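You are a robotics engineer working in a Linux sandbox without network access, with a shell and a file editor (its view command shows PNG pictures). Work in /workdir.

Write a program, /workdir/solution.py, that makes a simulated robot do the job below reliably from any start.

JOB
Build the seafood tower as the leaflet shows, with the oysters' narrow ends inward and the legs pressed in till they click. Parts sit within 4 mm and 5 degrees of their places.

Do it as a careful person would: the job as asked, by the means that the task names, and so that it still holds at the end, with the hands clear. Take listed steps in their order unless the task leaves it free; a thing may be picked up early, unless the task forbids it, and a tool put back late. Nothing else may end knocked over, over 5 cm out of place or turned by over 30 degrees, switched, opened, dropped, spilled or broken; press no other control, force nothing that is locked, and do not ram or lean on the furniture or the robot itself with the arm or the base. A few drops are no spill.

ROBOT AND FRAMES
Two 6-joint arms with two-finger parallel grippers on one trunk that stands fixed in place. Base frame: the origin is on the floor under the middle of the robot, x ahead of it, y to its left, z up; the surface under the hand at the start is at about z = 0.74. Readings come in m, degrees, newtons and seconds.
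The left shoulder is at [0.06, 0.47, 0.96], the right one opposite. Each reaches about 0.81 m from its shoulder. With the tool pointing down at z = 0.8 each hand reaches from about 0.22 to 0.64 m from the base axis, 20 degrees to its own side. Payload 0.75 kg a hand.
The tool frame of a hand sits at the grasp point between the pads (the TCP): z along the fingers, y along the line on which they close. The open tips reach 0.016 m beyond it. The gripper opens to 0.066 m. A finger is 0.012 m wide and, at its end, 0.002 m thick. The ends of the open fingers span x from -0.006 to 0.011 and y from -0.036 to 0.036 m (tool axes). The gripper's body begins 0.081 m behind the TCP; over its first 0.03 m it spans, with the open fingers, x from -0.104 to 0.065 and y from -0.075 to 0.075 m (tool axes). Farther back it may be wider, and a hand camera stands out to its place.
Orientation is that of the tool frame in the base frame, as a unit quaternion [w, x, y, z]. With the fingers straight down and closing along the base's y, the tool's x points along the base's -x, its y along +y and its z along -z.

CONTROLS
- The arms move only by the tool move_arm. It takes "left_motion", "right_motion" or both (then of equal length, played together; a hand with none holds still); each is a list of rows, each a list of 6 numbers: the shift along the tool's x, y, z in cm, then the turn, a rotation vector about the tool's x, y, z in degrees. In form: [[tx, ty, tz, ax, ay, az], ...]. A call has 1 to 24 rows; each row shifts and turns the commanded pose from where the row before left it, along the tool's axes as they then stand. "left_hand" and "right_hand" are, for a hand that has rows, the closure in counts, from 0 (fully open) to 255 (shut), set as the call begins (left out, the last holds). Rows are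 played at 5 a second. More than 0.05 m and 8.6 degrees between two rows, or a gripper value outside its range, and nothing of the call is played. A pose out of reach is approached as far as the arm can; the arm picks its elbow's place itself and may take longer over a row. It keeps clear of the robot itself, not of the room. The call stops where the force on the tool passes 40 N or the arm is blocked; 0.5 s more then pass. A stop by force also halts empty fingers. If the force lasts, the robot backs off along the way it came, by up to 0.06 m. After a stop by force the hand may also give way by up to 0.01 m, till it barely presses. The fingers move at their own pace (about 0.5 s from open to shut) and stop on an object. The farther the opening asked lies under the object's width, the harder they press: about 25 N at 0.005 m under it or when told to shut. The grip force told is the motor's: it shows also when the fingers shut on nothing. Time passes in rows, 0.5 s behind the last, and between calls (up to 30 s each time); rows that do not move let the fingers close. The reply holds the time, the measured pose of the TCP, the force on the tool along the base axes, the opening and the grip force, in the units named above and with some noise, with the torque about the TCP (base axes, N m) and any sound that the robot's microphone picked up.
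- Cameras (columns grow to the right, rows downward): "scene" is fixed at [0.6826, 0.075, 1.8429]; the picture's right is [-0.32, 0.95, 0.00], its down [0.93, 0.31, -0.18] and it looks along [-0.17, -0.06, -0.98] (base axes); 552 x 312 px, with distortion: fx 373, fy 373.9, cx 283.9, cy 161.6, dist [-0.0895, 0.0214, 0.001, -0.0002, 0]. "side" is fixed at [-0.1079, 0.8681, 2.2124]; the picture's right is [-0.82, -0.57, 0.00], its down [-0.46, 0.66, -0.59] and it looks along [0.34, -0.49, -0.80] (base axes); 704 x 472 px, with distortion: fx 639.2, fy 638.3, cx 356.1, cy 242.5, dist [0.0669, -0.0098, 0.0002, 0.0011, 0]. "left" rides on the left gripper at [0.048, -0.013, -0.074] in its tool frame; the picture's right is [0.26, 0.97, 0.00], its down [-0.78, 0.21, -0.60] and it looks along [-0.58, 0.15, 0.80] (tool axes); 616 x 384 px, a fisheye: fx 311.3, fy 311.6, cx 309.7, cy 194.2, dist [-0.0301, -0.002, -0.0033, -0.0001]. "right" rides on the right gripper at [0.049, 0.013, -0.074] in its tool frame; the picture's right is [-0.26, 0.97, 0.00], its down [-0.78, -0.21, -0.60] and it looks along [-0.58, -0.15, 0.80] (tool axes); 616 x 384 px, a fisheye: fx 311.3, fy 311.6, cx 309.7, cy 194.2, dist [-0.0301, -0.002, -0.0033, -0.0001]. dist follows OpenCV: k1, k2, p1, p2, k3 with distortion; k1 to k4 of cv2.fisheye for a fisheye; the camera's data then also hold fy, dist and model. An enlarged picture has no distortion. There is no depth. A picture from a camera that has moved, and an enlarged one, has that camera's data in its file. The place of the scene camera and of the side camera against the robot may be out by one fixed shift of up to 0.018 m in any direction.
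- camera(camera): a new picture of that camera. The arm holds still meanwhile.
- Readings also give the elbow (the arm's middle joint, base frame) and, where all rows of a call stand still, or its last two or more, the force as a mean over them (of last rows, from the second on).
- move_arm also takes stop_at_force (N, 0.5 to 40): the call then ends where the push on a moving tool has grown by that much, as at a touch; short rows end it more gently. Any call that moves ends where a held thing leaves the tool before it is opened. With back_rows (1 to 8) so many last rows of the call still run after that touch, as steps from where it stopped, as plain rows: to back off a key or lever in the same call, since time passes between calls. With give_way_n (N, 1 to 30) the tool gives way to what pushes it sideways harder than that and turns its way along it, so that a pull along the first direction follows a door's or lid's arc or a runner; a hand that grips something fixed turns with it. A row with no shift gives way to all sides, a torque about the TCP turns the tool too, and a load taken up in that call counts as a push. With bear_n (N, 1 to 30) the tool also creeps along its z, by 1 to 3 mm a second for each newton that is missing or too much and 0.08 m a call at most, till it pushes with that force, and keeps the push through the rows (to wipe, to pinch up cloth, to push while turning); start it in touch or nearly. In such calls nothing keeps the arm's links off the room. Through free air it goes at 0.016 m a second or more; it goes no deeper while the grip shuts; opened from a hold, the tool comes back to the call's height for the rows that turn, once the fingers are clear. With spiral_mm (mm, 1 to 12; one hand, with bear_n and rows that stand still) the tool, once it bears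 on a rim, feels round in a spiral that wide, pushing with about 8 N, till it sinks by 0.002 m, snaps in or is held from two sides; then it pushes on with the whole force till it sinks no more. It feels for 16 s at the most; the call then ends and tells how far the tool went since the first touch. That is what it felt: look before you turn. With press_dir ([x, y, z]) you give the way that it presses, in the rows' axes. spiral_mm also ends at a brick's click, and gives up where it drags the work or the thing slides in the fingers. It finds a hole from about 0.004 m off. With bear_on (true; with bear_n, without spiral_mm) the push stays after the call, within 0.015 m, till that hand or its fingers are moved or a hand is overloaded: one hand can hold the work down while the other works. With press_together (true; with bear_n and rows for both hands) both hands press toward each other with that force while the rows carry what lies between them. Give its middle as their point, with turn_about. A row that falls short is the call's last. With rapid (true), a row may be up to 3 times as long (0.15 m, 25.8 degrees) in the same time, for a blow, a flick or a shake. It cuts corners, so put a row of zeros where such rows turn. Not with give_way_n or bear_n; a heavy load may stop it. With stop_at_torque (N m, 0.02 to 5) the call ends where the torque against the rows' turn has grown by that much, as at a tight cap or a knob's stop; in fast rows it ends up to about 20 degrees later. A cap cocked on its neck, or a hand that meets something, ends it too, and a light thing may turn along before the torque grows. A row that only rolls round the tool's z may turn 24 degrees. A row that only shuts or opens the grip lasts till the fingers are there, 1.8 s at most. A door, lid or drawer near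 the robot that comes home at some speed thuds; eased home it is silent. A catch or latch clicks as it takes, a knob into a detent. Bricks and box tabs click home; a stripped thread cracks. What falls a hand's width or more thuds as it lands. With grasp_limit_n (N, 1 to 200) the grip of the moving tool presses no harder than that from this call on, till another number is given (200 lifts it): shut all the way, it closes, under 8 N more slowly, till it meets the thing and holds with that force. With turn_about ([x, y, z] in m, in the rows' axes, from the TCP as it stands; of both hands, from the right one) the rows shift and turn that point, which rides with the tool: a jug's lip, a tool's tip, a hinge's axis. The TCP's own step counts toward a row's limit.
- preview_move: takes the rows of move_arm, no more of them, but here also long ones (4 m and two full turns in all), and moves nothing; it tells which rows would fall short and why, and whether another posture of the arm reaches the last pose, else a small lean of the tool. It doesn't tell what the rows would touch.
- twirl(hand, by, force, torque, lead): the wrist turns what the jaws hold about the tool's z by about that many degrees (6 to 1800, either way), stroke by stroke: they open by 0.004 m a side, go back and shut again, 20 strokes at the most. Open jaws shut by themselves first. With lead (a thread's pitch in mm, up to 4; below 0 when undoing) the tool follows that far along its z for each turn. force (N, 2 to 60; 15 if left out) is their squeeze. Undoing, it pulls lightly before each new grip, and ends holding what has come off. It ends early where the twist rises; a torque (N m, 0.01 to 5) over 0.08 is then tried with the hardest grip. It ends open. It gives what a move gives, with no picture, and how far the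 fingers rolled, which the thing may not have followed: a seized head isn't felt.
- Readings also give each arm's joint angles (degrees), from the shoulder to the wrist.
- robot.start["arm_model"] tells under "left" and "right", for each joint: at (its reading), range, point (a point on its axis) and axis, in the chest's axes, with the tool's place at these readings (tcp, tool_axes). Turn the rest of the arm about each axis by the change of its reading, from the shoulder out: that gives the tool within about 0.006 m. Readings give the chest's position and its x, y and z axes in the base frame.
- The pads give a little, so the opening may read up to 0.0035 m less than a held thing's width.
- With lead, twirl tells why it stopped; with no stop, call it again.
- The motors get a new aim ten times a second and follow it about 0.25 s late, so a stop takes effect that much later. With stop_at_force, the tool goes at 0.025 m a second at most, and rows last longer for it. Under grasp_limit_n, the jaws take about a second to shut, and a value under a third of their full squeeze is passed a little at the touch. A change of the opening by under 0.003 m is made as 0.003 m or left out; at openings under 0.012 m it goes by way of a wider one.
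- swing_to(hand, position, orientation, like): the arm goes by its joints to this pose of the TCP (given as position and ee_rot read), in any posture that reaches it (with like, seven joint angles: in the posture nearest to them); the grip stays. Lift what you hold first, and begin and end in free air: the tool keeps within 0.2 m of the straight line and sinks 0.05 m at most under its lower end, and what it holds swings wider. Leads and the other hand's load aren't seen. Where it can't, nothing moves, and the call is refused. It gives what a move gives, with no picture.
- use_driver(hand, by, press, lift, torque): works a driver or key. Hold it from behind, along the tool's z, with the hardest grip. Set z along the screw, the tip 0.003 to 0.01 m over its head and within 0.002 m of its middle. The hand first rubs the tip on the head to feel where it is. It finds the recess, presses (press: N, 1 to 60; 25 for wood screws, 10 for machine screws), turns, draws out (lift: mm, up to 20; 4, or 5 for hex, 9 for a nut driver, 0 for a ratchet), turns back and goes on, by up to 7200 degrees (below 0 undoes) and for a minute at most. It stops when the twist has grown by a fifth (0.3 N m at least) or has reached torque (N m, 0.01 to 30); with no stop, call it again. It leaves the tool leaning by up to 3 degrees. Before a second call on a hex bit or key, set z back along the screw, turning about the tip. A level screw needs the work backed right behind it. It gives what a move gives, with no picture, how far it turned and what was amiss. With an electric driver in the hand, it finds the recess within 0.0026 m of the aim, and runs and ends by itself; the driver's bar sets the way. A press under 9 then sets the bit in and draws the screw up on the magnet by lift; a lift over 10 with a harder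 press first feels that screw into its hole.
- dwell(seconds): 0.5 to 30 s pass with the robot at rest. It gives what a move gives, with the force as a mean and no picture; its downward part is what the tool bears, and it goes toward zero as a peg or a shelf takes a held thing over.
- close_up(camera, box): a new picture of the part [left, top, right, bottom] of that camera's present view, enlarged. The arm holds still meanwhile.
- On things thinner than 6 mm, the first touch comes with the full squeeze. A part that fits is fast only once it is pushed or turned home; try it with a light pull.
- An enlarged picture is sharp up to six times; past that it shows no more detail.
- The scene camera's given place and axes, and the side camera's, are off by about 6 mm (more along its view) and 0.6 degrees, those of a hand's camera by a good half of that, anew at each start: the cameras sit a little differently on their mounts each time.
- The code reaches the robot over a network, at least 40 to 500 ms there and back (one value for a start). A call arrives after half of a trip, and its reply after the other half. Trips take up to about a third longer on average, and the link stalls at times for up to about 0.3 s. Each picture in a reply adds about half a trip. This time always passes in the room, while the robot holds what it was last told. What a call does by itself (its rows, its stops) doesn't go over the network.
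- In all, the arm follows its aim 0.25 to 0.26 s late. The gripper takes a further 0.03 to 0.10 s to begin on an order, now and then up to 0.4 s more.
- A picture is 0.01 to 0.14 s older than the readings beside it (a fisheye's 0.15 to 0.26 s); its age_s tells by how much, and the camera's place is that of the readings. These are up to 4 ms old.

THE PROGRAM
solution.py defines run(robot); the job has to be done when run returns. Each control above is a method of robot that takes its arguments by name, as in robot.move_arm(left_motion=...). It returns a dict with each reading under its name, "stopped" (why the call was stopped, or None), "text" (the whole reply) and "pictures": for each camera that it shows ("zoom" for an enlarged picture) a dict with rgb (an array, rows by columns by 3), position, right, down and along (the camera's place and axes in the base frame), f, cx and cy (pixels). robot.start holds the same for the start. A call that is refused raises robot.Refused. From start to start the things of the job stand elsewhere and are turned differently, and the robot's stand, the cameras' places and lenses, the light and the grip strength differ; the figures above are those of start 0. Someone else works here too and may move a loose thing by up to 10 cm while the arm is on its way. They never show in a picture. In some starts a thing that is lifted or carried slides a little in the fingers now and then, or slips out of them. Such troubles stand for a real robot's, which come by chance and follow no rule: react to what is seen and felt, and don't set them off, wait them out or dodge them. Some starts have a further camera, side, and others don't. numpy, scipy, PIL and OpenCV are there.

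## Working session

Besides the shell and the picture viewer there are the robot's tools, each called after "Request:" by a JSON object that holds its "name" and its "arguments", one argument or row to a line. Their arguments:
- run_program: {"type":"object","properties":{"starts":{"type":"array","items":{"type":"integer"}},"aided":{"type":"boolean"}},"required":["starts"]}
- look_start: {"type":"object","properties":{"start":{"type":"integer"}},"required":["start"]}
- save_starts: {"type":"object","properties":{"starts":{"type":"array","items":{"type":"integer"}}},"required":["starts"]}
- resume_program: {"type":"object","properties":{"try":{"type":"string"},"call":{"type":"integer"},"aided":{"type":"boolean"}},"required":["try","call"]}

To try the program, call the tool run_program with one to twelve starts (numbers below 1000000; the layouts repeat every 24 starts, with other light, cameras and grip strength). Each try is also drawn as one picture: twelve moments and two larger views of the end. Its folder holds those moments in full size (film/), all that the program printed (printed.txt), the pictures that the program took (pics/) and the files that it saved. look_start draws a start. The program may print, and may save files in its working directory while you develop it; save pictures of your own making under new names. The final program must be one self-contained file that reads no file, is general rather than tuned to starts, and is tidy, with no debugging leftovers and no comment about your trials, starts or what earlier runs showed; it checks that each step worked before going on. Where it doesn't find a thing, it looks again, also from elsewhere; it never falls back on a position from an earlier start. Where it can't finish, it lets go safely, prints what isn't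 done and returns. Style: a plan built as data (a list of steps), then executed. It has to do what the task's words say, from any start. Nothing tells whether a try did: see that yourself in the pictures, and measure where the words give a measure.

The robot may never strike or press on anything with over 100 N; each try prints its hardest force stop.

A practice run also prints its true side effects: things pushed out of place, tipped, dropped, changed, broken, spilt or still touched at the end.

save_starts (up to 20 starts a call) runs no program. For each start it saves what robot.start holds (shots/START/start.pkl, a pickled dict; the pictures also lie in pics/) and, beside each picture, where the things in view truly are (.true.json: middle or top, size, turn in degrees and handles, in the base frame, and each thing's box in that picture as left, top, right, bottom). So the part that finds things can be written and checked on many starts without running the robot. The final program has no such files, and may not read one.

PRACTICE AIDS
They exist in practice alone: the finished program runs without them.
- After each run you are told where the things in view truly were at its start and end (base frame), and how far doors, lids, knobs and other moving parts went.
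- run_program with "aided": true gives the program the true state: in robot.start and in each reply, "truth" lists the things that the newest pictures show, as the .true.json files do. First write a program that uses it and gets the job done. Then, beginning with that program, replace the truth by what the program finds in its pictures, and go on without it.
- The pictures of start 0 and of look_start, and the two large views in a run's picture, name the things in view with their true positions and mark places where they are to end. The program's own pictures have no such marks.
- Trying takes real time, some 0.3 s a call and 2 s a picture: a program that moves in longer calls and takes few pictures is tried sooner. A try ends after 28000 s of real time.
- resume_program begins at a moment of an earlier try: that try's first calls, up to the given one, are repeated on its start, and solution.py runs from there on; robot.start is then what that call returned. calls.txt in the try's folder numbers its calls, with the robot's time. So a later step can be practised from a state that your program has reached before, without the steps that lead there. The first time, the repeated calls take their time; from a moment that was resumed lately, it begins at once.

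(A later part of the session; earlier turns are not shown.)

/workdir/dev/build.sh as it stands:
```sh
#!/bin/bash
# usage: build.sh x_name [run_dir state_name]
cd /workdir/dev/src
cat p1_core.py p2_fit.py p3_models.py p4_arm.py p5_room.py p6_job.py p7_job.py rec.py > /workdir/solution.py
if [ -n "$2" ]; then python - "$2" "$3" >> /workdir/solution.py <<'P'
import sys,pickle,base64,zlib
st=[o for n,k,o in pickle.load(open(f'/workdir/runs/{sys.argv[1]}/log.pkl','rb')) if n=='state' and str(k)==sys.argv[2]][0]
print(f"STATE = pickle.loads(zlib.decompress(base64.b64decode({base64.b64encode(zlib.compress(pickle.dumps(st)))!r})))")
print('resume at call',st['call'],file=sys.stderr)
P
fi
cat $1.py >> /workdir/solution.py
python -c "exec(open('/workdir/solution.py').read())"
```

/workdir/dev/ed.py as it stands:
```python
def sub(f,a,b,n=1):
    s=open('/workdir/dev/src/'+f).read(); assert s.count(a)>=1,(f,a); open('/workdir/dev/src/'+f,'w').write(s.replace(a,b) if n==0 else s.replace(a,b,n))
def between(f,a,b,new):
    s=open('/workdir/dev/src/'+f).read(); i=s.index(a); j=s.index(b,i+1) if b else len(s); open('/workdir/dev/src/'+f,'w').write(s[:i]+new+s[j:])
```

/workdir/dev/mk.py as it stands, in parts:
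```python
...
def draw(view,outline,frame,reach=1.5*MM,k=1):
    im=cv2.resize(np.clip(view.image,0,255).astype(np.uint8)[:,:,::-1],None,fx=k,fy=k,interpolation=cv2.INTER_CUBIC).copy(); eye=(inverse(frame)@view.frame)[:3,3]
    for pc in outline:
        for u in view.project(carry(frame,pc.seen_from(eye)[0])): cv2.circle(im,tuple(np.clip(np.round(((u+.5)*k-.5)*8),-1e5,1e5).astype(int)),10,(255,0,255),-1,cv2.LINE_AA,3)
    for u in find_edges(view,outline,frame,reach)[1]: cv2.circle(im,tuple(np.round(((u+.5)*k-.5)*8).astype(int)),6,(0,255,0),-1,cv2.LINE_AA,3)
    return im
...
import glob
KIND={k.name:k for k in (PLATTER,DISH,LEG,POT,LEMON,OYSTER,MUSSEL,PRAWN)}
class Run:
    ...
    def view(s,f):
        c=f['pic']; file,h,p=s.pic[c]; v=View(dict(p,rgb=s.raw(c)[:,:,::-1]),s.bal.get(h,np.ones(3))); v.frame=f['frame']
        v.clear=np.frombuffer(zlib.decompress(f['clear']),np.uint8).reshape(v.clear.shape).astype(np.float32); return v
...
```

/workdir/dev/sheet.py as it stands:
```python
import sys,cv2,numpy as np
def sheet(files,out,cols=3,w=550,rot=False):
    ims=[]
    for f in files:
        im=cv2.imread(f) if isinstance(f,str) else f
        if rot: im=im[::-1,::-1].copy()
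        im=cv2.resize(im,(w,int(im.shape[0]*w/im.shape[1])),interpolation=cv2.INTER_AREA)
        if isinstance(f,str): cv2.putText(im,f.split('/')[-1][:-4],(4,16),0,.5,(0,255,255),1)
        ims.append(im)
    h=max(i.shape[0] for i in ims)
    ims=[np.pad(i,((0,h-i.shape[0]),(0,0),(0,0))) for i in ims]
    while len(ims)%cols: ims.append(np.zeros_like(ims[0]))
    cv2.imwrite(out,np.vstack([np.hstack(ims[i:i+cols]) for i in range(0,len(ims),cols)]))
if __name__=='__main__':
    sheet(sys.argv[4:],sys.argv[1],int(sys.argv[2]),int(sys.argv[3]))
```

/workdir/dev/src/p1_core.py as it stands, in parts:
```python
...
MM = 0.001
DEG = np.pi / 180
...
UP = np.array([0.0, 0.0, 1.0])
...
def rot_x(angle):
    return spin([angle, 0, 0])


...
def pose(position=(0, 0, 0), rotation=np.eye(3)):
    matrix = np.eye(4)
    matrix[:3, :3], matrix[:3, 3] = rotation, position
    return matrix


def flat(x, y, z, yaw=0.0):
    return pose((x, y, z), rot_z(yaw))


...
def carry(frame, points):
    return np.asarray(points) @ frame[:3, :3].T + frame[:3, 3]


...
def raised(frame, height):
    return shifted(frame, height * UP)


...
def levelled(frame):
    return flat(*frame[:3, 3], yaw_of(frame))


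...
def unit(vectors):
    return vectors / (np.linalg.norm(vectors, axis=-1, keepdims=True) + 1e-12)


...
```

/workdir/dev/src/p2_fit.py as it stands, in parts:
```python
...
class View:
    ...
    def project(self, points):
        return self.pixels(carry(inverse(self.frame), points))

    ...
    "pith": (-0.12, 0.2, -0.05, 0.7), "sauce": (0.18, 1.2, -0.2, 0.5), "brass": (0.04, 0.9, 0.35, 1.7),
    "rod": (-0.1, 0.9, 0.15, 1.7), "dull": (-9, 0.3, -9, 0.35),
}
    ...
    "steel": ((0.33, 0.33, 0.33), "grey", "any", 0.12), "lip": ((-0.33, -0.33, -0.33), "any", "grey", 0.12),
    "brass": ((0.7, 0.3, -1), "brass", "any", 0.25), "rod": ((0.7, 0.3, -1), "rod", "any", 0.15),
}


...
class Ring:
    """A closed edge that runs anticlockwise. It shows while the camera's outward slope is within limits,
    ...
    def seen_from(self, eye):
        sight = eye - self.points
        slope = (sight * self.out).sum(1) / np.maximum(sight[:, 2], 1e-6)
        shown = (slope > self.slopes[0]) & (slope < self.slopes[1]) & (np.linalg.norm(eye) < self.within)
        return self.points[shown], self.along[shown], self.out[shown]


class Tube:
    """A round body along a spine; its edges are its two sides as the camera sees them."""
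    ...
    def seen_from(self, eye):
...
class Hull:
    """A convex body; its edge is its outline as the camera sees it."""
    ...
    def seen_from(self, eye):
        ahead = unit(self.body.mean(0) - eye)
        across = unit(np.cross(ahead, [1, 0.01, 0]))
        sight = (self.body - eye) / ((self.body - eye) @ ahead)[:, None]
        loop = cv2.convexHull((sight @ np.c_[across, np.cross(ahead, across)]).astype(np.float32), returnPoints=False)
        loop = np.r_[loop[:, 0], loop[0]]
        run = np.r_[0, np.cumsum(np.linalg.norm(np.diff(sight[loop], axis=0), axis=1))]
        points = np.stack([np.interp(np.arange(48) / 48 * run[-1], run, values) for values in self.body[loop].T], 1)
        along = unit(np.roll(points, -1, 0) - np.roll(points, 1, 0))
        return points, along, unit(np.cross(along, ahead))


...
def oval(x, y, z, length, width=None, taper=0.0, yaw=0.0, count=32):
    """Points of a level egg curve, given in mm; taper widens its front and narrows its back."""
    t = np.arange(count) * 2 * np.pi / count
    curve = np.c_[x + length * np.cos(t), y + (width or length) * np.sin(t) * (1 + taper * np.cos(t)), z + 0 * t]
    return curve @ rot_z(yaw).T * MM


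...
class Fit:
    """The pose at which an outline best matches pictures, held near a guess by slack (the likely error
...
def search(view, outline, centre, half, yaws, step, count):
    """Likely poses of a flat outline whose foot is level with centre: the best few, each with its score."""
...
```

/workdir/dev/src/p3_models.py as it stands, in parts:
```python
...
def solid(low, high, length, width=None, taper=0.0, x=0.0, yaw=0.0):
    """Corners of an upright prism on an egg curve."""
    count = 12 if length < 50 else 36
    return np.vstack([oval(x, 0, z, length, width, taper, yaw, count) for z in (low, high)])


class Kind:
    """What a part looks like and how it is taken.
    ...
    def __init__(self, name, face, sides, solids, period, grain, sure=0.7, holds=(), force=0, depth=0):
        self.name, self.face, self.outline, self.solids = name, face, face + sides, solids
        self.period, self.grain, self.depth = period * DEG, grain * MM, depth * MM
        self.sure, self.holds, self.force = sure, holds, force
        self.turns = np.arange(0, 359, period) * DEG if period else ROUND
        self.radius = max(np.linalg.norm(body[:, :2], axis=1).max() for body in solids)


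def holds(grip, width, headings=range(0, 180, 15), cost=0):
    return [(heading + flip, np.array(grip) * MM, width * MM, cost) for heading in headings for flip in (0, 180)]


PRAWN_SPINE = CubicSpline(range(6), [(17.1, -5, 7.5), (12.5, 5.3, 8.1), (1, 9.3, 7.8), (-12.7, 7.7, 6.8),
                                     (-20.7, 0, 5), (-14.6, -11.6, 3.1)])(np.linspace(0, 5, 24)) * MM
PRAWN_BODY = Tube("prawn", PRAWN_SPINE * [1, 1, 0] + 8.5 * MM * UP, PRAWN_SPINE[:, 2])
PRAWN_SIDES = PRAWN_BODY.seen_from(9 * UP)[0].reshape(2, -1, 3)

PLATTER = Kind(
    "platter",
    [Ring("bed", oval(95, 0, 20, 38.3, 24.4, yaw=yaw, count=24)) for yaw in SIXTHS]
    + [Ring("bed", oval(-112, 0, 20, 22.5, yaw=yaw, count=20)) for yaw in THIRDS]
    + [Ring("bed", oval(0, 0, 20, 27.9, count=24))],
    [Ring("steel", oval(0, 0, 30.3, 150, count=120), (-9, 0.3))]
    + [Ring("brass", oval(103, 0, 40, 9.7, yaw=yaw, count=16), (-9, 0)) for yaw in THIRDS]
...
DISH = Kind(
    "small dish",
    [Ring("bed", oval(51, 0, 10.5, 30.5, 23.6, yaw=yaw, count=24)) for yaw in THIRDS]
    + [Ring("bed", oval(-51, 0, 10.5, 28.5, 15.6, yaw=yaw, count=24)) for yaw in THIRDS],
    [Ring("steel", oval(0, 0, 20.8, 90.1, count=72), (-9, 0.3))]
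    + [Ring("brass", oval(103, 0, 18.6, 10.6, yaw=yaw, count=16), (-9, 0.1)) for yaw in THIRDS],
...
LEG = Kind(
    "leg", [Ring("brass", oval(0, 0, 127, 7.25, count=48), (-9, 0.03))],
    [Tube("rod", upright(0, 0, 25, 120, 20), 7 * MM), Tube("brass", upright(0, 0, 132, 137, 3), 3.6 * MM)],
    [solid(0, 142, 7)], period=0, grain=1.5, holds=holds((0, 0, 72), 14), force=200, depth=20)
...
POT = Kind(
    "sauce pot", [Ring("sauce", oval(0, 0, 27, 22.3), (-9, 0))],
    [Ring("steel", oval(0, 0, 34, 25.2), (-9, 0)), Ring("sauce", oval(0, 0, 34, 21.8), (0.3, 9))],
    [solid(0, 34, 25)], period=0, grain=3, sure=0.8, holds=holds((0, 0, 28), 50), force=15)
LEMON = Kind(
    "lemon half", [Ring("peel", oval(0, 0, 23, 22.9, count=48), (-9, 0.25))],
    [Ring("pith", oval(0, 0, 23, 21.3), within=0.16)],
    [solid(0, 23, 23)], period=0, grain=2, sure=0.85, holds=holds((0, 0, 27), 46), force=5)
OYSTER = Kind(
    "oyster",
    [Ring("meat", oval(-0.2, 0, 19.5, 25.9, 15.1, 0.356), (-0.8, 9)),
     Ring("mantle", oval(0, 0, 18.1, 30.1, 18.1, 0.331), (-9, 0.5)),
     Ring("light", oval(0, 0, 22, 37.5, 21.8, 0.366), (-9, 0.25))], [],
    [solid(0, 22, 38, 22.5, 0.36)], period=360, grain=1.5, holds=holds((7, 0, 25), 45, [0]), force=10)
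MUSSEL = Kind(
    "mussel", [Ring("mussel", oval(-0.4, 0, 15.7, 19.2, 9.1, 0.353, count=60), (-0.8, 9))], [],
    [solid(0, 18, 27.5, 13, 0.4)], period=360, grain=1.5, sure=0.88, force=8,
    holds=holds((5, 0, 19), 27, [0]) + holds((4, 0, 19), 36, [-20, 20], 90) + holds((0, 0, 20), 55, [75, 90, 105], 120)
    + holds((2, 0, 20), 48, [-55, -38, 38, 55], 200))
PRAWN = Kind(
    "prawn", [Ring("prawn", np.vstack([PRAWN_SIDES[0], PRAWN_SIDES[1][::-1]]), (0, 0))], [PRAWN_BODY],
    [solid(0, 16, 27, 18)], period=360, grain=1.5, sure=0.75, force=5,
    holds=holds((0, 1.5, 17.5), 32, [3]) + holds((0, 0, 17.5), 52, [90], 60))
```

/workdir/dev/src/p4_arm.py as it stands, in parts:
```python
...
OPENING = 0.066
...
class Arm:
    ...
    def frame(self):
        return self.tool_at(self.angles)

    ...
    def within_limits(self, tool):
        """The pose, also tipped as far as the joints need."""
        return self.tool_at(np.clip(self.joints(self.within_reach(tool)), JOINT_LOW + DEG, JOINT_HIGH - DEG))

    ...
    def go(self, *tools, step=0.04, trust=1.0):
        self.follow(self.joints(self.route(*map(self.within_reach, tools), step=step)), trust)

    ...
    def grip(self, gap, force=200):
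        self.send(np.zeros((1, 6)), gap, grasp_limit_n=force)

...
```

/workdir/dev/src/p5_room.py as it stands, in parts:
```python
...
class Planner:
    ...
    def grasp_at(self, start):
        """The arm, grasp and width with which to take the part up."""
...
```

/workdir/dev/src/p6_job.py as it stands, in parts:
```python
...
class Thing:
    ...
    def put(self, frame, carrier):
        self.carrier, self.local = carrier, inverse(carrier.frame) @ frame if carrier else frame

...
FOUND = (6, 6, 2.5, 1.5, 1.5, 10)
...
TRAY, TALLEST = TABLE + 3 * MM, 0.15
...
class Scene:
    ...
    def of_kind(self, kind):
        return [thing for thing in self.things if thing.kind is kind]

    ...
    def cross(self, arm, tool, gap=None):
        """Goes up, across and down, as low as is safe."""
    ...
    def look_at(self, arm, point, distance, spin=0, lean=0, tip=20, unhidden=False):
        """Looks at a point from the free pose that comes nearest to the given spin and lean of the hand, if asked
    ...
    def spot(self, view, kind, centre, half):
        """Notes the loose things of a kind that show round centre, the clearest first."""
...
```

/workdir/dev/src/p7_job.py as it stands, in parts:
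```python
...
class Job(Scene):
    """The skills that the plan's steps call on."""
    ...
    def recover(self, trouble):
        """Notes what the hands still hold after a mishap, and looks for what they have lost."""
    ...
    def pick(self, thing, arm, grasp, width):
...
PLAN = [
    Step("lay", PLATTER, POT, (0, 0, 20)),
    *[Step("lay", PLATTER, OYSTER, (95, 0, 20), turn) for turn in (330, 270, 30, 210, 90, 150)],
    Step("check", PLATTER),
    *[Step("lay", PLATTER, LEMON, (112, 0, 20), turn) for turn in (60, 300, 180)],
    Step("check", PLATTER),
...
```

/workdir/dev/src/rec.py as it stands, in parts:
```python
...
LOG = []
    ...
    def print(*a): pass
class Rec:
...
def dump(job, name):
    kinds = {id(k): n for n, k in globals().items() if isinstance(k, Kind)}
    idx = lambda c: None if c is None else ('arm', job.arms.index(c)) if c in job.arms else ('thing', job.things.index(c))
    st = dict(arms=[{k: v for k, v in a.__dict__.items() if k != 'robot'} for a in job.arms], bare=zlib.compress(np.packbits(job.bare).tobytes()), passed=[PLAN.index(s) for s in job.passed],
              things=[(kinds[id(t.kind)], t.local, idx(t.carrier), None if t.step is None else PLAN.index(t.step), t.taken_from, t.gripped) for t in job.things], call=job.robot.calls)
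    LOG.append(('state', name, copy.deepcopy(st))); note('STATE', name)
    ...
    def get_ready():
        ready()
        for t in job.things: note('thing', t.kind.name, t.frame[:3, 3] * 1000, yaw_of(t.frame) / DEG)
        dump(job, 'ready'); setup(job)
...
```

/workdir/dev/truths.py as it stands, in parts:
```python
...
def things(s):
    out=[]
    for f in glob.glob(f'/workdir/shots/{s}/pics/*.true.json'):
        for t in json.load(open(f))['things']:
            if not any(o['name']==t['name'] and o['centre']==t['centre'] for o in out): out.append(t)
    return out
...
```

View /workdir/viz/a.png

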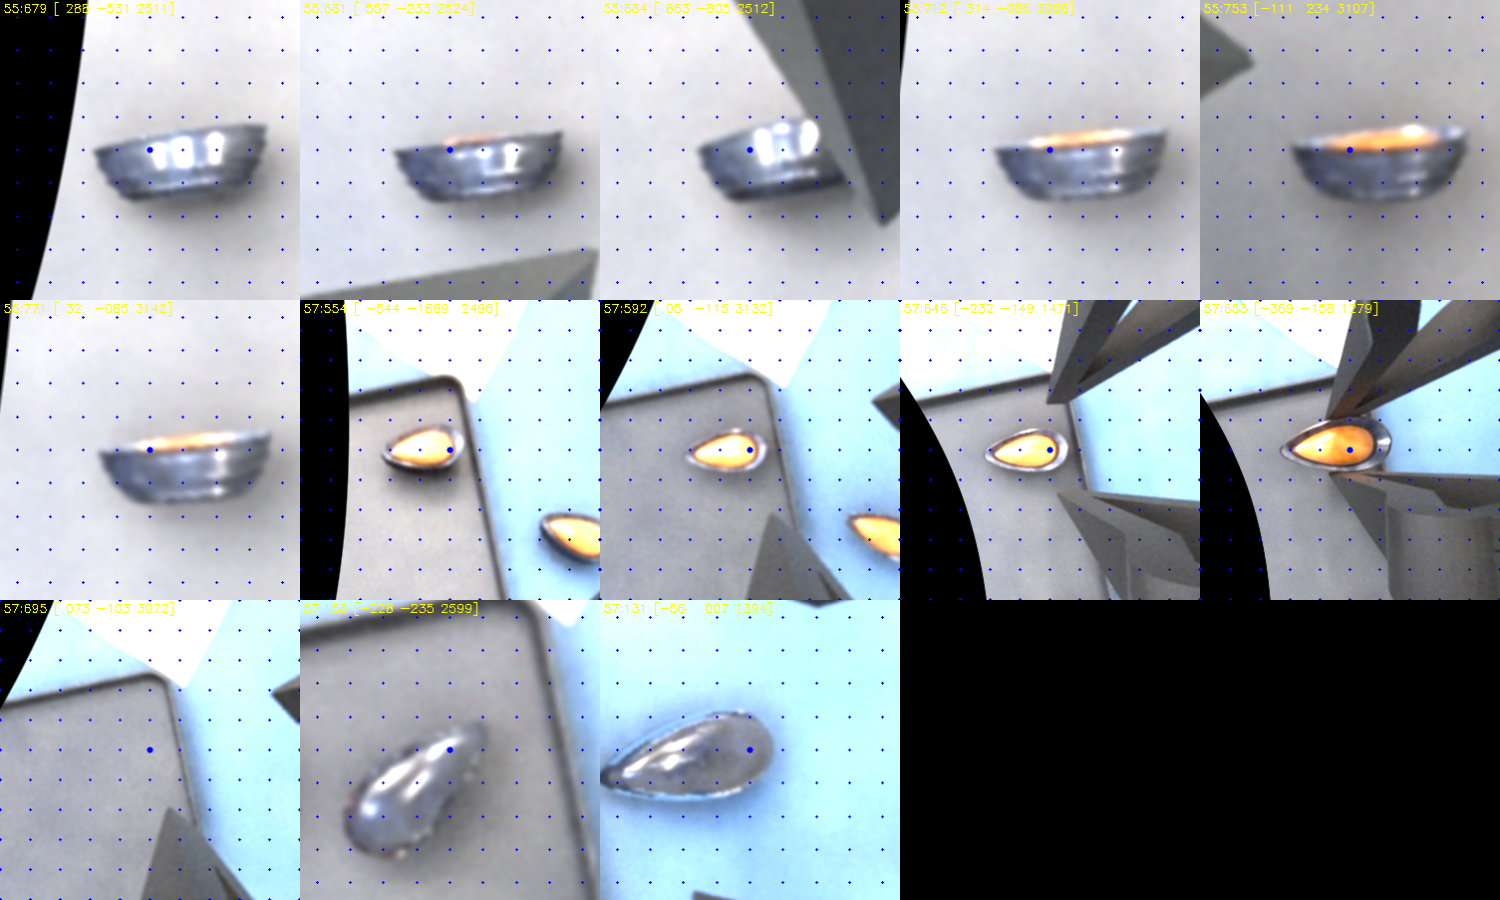

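```bash
cd /workdir/dev; rm -rf /tmp/src_027; cp -r src /tmp/src_027; cat > e.py <<'E'
from ed import *
sub('p2_fit.py','''        return points, along, unit(np.cross(along, ahead))
''','''        out = unit(np.cross(along, ahead))
        return points, along, out * np.sign((out * (points - points.mean(0))).sum())
''')
sub('p2_fit.py','''"rod": ((0.7, 0.3, -1), "rod", "any", 0.15),
''','''"rod": ((0.7, 0.3, -1), "rod", "any", 0.15),
    "gloss": ((-0.5, -0.5, 0), "any", "any", 0.08), "crust": ((0.6, 0.4, -0.6), "crust", "any", 0.08),
''')
sub('p2_fit.py','''"dull": (-9, 0.3, -9, 0.35),''','''"dull": (-9, 0.3, -9, 0.35), "crust": (-0.1, 0.2, -0.03, 0.5),''')
sub('p3_models.py','''        self.radius = max(np.linalg.norm(body[:, :2], axis=1).max() for body in solids)
''','''        self.radius = max(np.linalg.norm(body[:, :2], axis=1).max() for body in solids)
        self.proper, self.forms = self, [self]


class Upset(Kind):
    """A part as it lies after a fall: proper is the kind that it is, and up the way that its top faces."""

    def __init__(self, proper, how, up, face, sides, body, sure, holds):
        super().__init__(f"{proper.name} {how}", face, sides, [body], 360, 1.5, sure, holds, proper.force)
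        self.proper, self.up = proper, np.array(up)
        proper.forms.append(self)


def cup(length, width, taper, depth):
    """Points on a shell that lies with its rim down."""
    return np.vstack([oval(0, 0, depth * part, length * size, width * size, taper)
                      for part, size in ((0.05, 1), (0.28, 0.95), (0.5, 0.87), (0.78, 0.7), (1, 0.51))])
''')
between('p3_models.py','PRAWN_SPINE =','PLATTER = Kind','''def curl(side):
    """The flat edge and the body of a prawn that curls to this side."""
    spine = CubicSpline(range(6), [(17.1, -5, 7.5), (12.5, 5.3, 8.1), (1, 9.3, 7.8), (-12.7, 7.7, 6.8),
                                   (-20.7, 0, 5), (-14.6, -11.6, 3.1)])(np.linspace(0, 5, 24)) * MM
    body = Tube("prawn", spine * [1, side, 0] + 8.5 * MM * UP, spine[:, 2])
    one, other = body.seen_from(9 * UP)[0].reshape(2, -1, 3)
    return [Ring("prawn", np.vstack([one, other[::-1]]), (0, 0))], [body]


''')
between('p3_models.py','PRAWN = Kind','','''PRAWN = Kind(
    "prawn", *curl(1), [solid(0, 16, 27, 18)], period=360, grain=1.5, sure=0.75, force=5,
    holds=holds((0, 1.5, 17.5), 32, [3]) + holds((0, 0, 17.5), 52, [90], 60))

OYSTER_CUP, MUSSEL_CUP = cup(38, 22.5, 0.36, 22), cup(26.5, 12.5, 0.38, 18)
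TIPPED_CUP = carry(pose((0, 9 * MM, 13 * MM), rot_x(90 * DEG)), cup(26.3, 12.5, 0, 17.5))
PRAWN_OVER = Upset(PRAWN, "upside down", -UP, *curl(-1), PRAWN.solids[0], 0.75,
                   holds((0, -1.5, 17), 32, [-3]) + holds((0, 0, 17), 52, [90], 60))
OYSTER_OVER = Upset(OYSTER, "upside down", -UP, [Hull("crust", OYSTER_CUP)], [], OYSTER_CUP, 0.7,
                    holds((7, 0, 17), 45, [0]))
MUSSEL_OVER = Upset(MUSSEL, "upside down", -UP, [Hull("gloss", MUSSEL_CUP)], [], MUSSEL_CUP, 0.7,
                    holds((5, 0, 17), 26, [0]) + holds((0, 0, 17), 53, [90], 90))
MUSSEL_TIPPED = Upset(MUSSEL, "on its side", (0, 1, 0.1), [Hull("gloss", TIPPED_CUP)], [], TIPPED_CUP, 0.7,
                      holds((0, 6, 19), 53, [90]))
''')
sub('mk.py','KIND={k.name:k for k in (PLATTER,DISH,LEG,POT,LEMON,OYSTER,MUSSEL,PRAWN)}','KIND={k.name:k for k in list(globals().values()) if isinstance(k,Kind)}')
E
python e.py; cat > t_u4.py <<'E'
from mk import *
def views(r,lo,hi):
    R=Run(r); out={}
    for f in R.fits:
        if lo<=f['pic']<=hi and f['pic'] not in out: out[f['pic']]=R.view(f)
    return out
ims=[]
for r,lo,hi,p,kinds in (('025_start55',676,760,(.461,.265,.743),MUSSEL.forms[1:]),('027_start57',129,136,(.61,.317,.743),MUSSEL.forms[1:]),('027_start57',72,77,(.549,.075,.743),[PRAWN_OVER]),('027_start57',100,104,(.438,.363,.743),[PRAWN_OVER]),('027_start57',184,189,(.645,.223,.743),[OYSTER_OVER]),('027_start57',213,217,(.378,.259,.743),[OYSTER_OVER])):
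    for c,v in views(r,lo,hi).items():
        p=np.array(p); u=v.project(p); d=np.linalg.norm(v.frame[:3,3]-p)
        if 20<u[0]<596 and 20<u[1]<364 and v.clear[int(u[1]),int(u[0])]>0 and d<.35:
            res=[]
            for k in kinds:
                for s,g in search(v,k.face,p,.06,np.arange(-180,180,6)*DEG,k.grain,2):
                    f=Fit([v],k.outline,g,FOUND,2.5*k.grain+2*MM); f=Fit([v],k.outline,levelled(f.frame),FOUND,3*MM); res.append((f.share,s,k.name,f))
            res.sort(key=lambda r:-r[0]); print(r,c,f'{d:.2f}',[(round(a,2),round(float(b),2),n[-9:]) for a,b,n,f in res],res[0][3].frame[:3,3]*1000)
            f=res[0][3]; K=4 if d>.2 else 2; im=draw(v,KIND[res[0][2]].outline,f.frame,k=K); u=(v.project(f.frame[:3,3]+.008*UP)*K).astype(int); im=np.pad(im,((200,200),(200,200),(0,0)))[u[1]+30:u[1]+370,u[0]+30:u[0]+370]
            ims.append(np.clip(im*1.4,0,255).astype(np.uint8))
sheet(ims,'/workdir/viz/a.png',7,240)
E
OMP_NUM_THREADS=1 python t_u4.py
```

```text
025_start55 679 0.27 [(0.56, 0.96, ' its side'), (0.44, 0.9, 'side down'), (0.35, 0.61, 'side down'), (0.33, 0.69, ' its side')] [459.91 258.88 743.26]Traceback (most recent call last):
  File "/workdir/dev/e.py", line 55, in <module>
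    sub('mk.py','KIND={k.name:k for k in (PLATTER,DISH,LEG,POT,LEMON,OYSTER,MUSSEL,PRAWN)}','KIND={k.name:k for k in list(globals().values()) if isinstance(k,Kind)}')
    ~~~^^^^^^^^^^^^^^^^^^^^^^^^^^^^^^^^^^^^^^^^^^^^^^^^^^^^^^^^^^^^^^^^^^^^^^^^^^^^^^^^^^^^^^^^^^^^^^^^^^^^^^^^^^^^^^^^^^^^^^^^^^^^^^^^^^^^^^^^^^^^^^^^^^^^^^^^^^^^^^^
  File "/workdir/dev/ed.py", line 2, in sub
    s=open('/workdir/dev/src/'+f).read(); assert s.count(a)>=1,(f,a); open('/workdir/dev/src/'+f,'w').write(s.replace(a,b) if n==0 else s.replace(a,b,n))
      ~~~~^^^^^^^^^^^^^^^^^^^^^^^
FileNotFoundError: [Errno 2] No such file or directory: '/workdir/dev/src/mk.py'
Traceback (most recent call last):
  File "/workdir/dev/t_u4.py", line 17, in <module>
    f=res[0][3]; K=4 if d>.2 else 2; im=draw(v,KIND[res[0][2]].outline,f.frame,k=K); u=(v.project(f.frame[:3,3]+.008*UP)*K).astype(int); im=np.pad(im,((200,200),(200,200),(0,0)))[u[1]+30:u[1]+370,u[0]+30:u[0]+370]
                                               ~~~~^^^^^^^^^^^
KeyError: 'mussel on its side'
```

```bash
cd /workdir/dev; sed -i 's/^KIND={k.name:k for k in (PLATTER.*/KIND={k.name:k for k in list(globals().values()) if isinstance(k,Kind)}/' mk.py; OMP_NUM_THREADS=1 python t_u4.py
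```

```text
025_start55 679 0.27 [(0.56, 0.96, ' its side'), (0.44, 0.9, 'side down'), (0.35, 0.61, 'side down'), (0.33, 0.69, ' its side')] [459.91 258.88 743.26]
025_start55 681 0.27 [(0.73, 0.98, ' its side'), (0.54, 0.63, 'side down'), (0.48, 0.97, 'side down'), (0.33, 0.63, ' its side')] [463.83 257.72 743.21]
025_start55 684 0.29 [(0.57, 0.82, ' its side'), (0.53, 0.69, 'side down'), (0.31, 0.57, ' its side'), (0.29, 0.48, 'side down')] [460.78 254.82 743.22]
025_start55 710 0.35 [(0.77, 0.97, ' its side'), (0.52, 0.72, 'side down'), (0.5, 0.61, ' its side'), (0.4, 0.51, 'side down')] [457.67 262.78 743.62]
025_start55 712 0.32 [(0.92, 0.97, ' its side'), (0.48, 0.75, 'side down'), (0.48, 0.59, ' its side'), (0.25, 0.5, 'side down')] [461.1  262.49 743.38]
025_start55 753 0.33 [(0.88, 0.97, ' its side'), (0.5, 0.72, 'side down'), (0.44, 0.54, ' its side'), (0.4, 0.53, 'side down')] [460.37 261.46 742.68]
027_start57 129 0.27 [(0.52, 0.67, ' its side'), (0.5, 0.87, 'side down'), (0.44, 0.79, ' its side'), (0.4, 0.55, 'side down')] [563.19 353.84 742.82]
027_start57 131 0.15 [(0.46, 0.89, ' its side'), (0.42, 0.87, 'side down'), (0.33, 0.72, 'side down'), (0.29, 0.74, ' its side')] [606.81 301.62 744.24]
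027_start57 133 0.16 [(0.65, 0.93, 'side down'), (0.38, 0.88, ' its side'), (0.33, 0.66, ' its side'), (0.31, 0.71, 'side down')] [608.63 307.19 742.25]
027_start57 136 0.15 [(0.46, 0.86, 'side down'), (0.42, 0.89, ' its side'), (0.33, 0.67, 'side down'), (0.33, 0.77, ' its side')] [609.37 308.01 744.55]
027_start57 72 0.27 [(0.94, 0.97, 'side down'), (0.42, 0.51, 'side down')] [551.95  66.94 741.78]
027_start57 74 0.14 [(0.75, 0.97, 'side down'), (0.33, 0.52, 'side down')] [550.81  67.65 741.34]
027_start57 77 0.16 [(0.96, 0.97, 'side down'), (0.21, 0.51, 'side down')] [552.75  66.94 739.12]
027_start57 100 0.27 [(0.96, 0.96, 'side down'), (0.31, 0.55, 'side down')] [446.75 356.72 744.  ]
027_start57 102 0.16 [(0.92, 0.97, 'side down'), (0.29, 0.58, 'side down')] [447.83 355.85 743.48]
027_start57 104 0.16 [(0.92, 0.97, 'side down'), (0.23, 0.56, 'side down')] [446.79 356.53 742.41]
027_start57 184 0.26 [(0.83, 0.95, 'side down'), (0.42, 0.47, 'side down')] [651.98 212.55 743.11]
027_start57 186 0.15 [(0.83, 0.98, 'side down'), (0.35, 0.49, 'side down')] [652.08 212.09 744.52]
027_start57 189 0.15 [(0.83, 0.97, 'side down'), (0.37, 0.48, 'side down')] [653.09 211.38 741.38]
027_start57 213 0.27 [(0.77, 1.0, 'side down'), (0.46, 0.55, 'side down')] [386.66 252.67 740.98]
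027_start57 215 0.16 [(0.9, 0.99, 'side down'), (0.46, 0.52, 'side down')] [387.09 251.69 744.05]
027_start57 217 0.16 [(0.81, 0.99, 'side down'), (0.42, 0.53, 'side down')] [385.39 251.32 743.25]
```

View /workdir/viz/a.png

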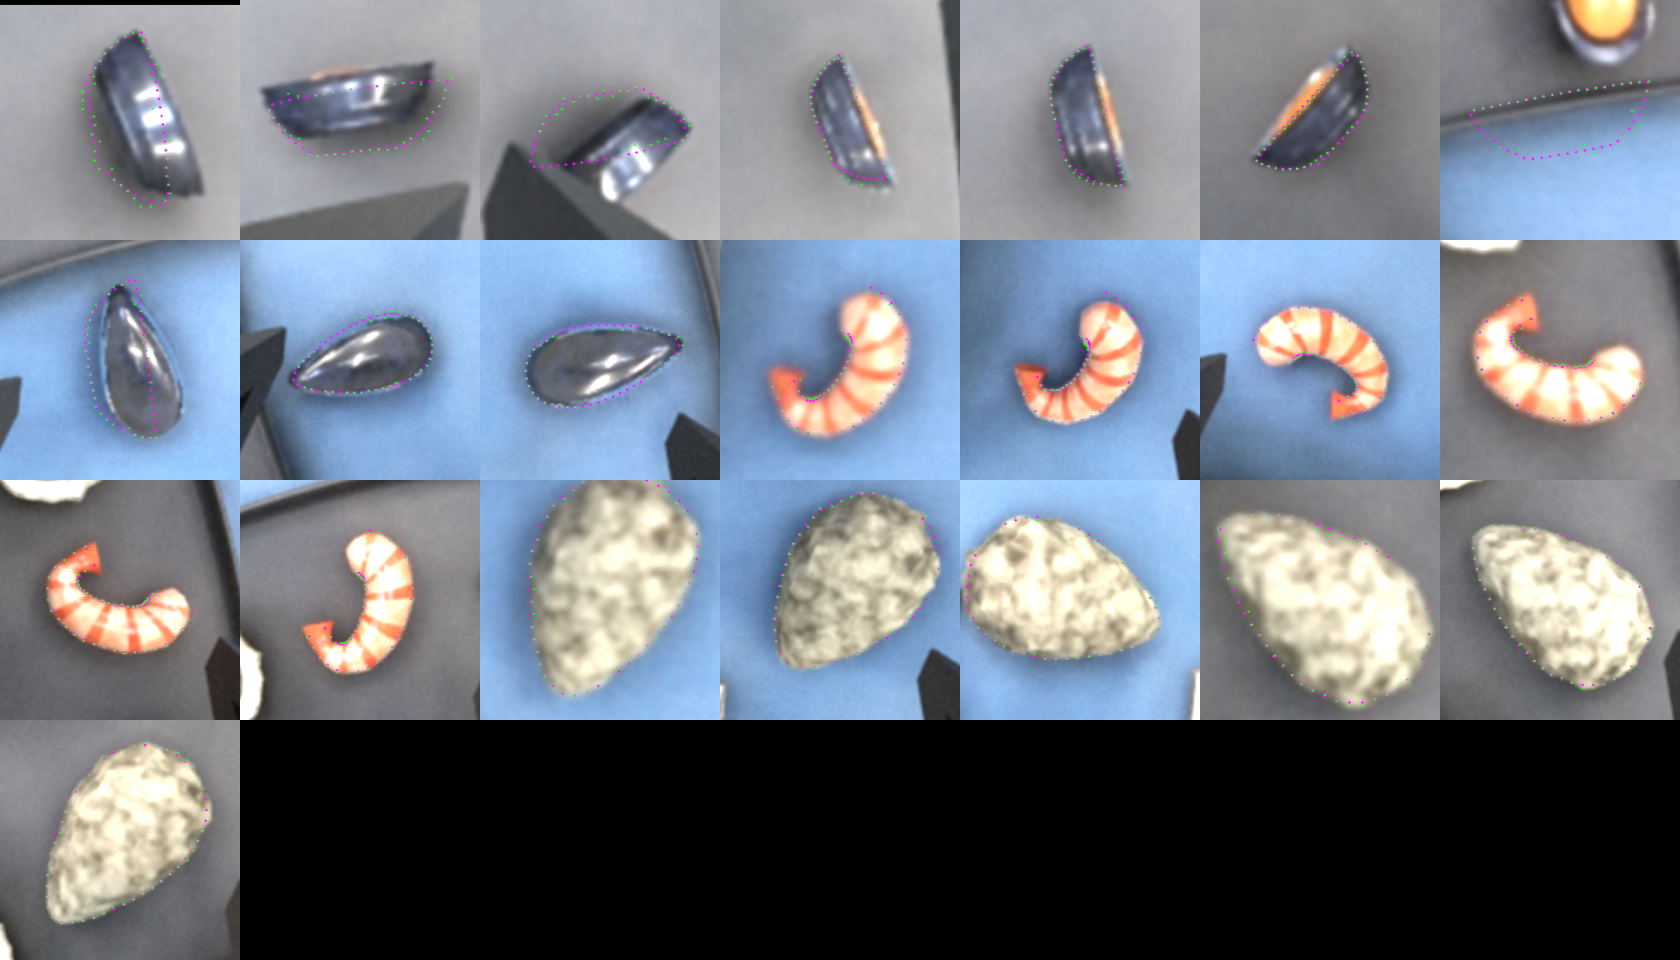

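```bash
cd /workdir/dev; cat > src/x_drop.py <<'E'
def main(robot):
    job = Job(robot, PLAN); job.get_ready()
    def truth():
        T = robot.r.camera(camera='scene')['truth']; T = T['things'] if isinstance(T, dict) else T
        return [x for x in T if x['name'] == 'mussel']
    T = truth(); out = []
    for i in range(len(T)):
        t = T[i]; thing = min(job.of_kind(MUSSEL), key=lambda m: np.hypot(*(m.frame[:2, 3] - t['centre'][:2])))
        for rep in range(3):
            try:
                planner = job.planner(thing, [thing.frame]); planner.direct = 0 * planner.strain.ravel()
                arm, grasp, width = planner.grasp_at(thing.frame)
                job.pick(thing, arm, grasp, width)
                arm.go(arm.within_limits(raised(arm.frame, 0.16))); arm.grip(OPENING); thing.put(flat(*thing.frame[:2, 3], TRAY), None)
                robot.dwell(seconds=2); t1 = truth(); robot.dwell(seconds=5); t2 = truth()
                other = [x for j, x in enumerate(T) if j != i]
                sel = lambda L: max(L, key=lambda x: min(np.hypot(*np.subtract(x['centre'], o['centre'])[:2]) for o in other))
                t1, t = sel(t1), sel(t2); T[i] = t
                out.append(f"{t['tilt']}/{np.hypot(*(thing.frame[:2, 3] - t['centre'][:2])) / MM:.0f}/{np.linalg.norm(np.subtract(t1['centre'], t['centre'])) / MM:.0f}")
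                thing.put(flat(*t['centre'][:2], TRAY, t['yaw'] * DEG), None)
                if t['tilt'] > 10:
                    for d, s, l in ((0.27, 0, 0), (0.27, 75, 0), (0.16, 0, 0), (0.16, 90, 0), (0.15, -90, 15)):
                        v = job.look_at(arm, np.array(t['centre']), d, s, l); LOG.append(('fit', dict(n=0, frame=v.frame, hidden=[], kind='mussel', guess=thing.frame, slack=FOUND, reach=0, out=thing.frame, share=0, matched=0, truth=t, clear=zlib.compress(v.clear.astype(np.uint8).tobytes(), 1)), None))
                    dump(job, robot.calls); break
                job.things.remove(thing); job.spot(job.look_at(arm, np.array(t['centre']), 0.25), MUSSEL, np.array(t['centre']), 0.1); thing = job.things[-1]
                if thing.kind is not MUSSEL: break
            except Trouble as e:
                out.append(str(e)); job.recover(e)
    builtins.print(out)
E
./build.sh x_drop
```

```text
(no output)
```

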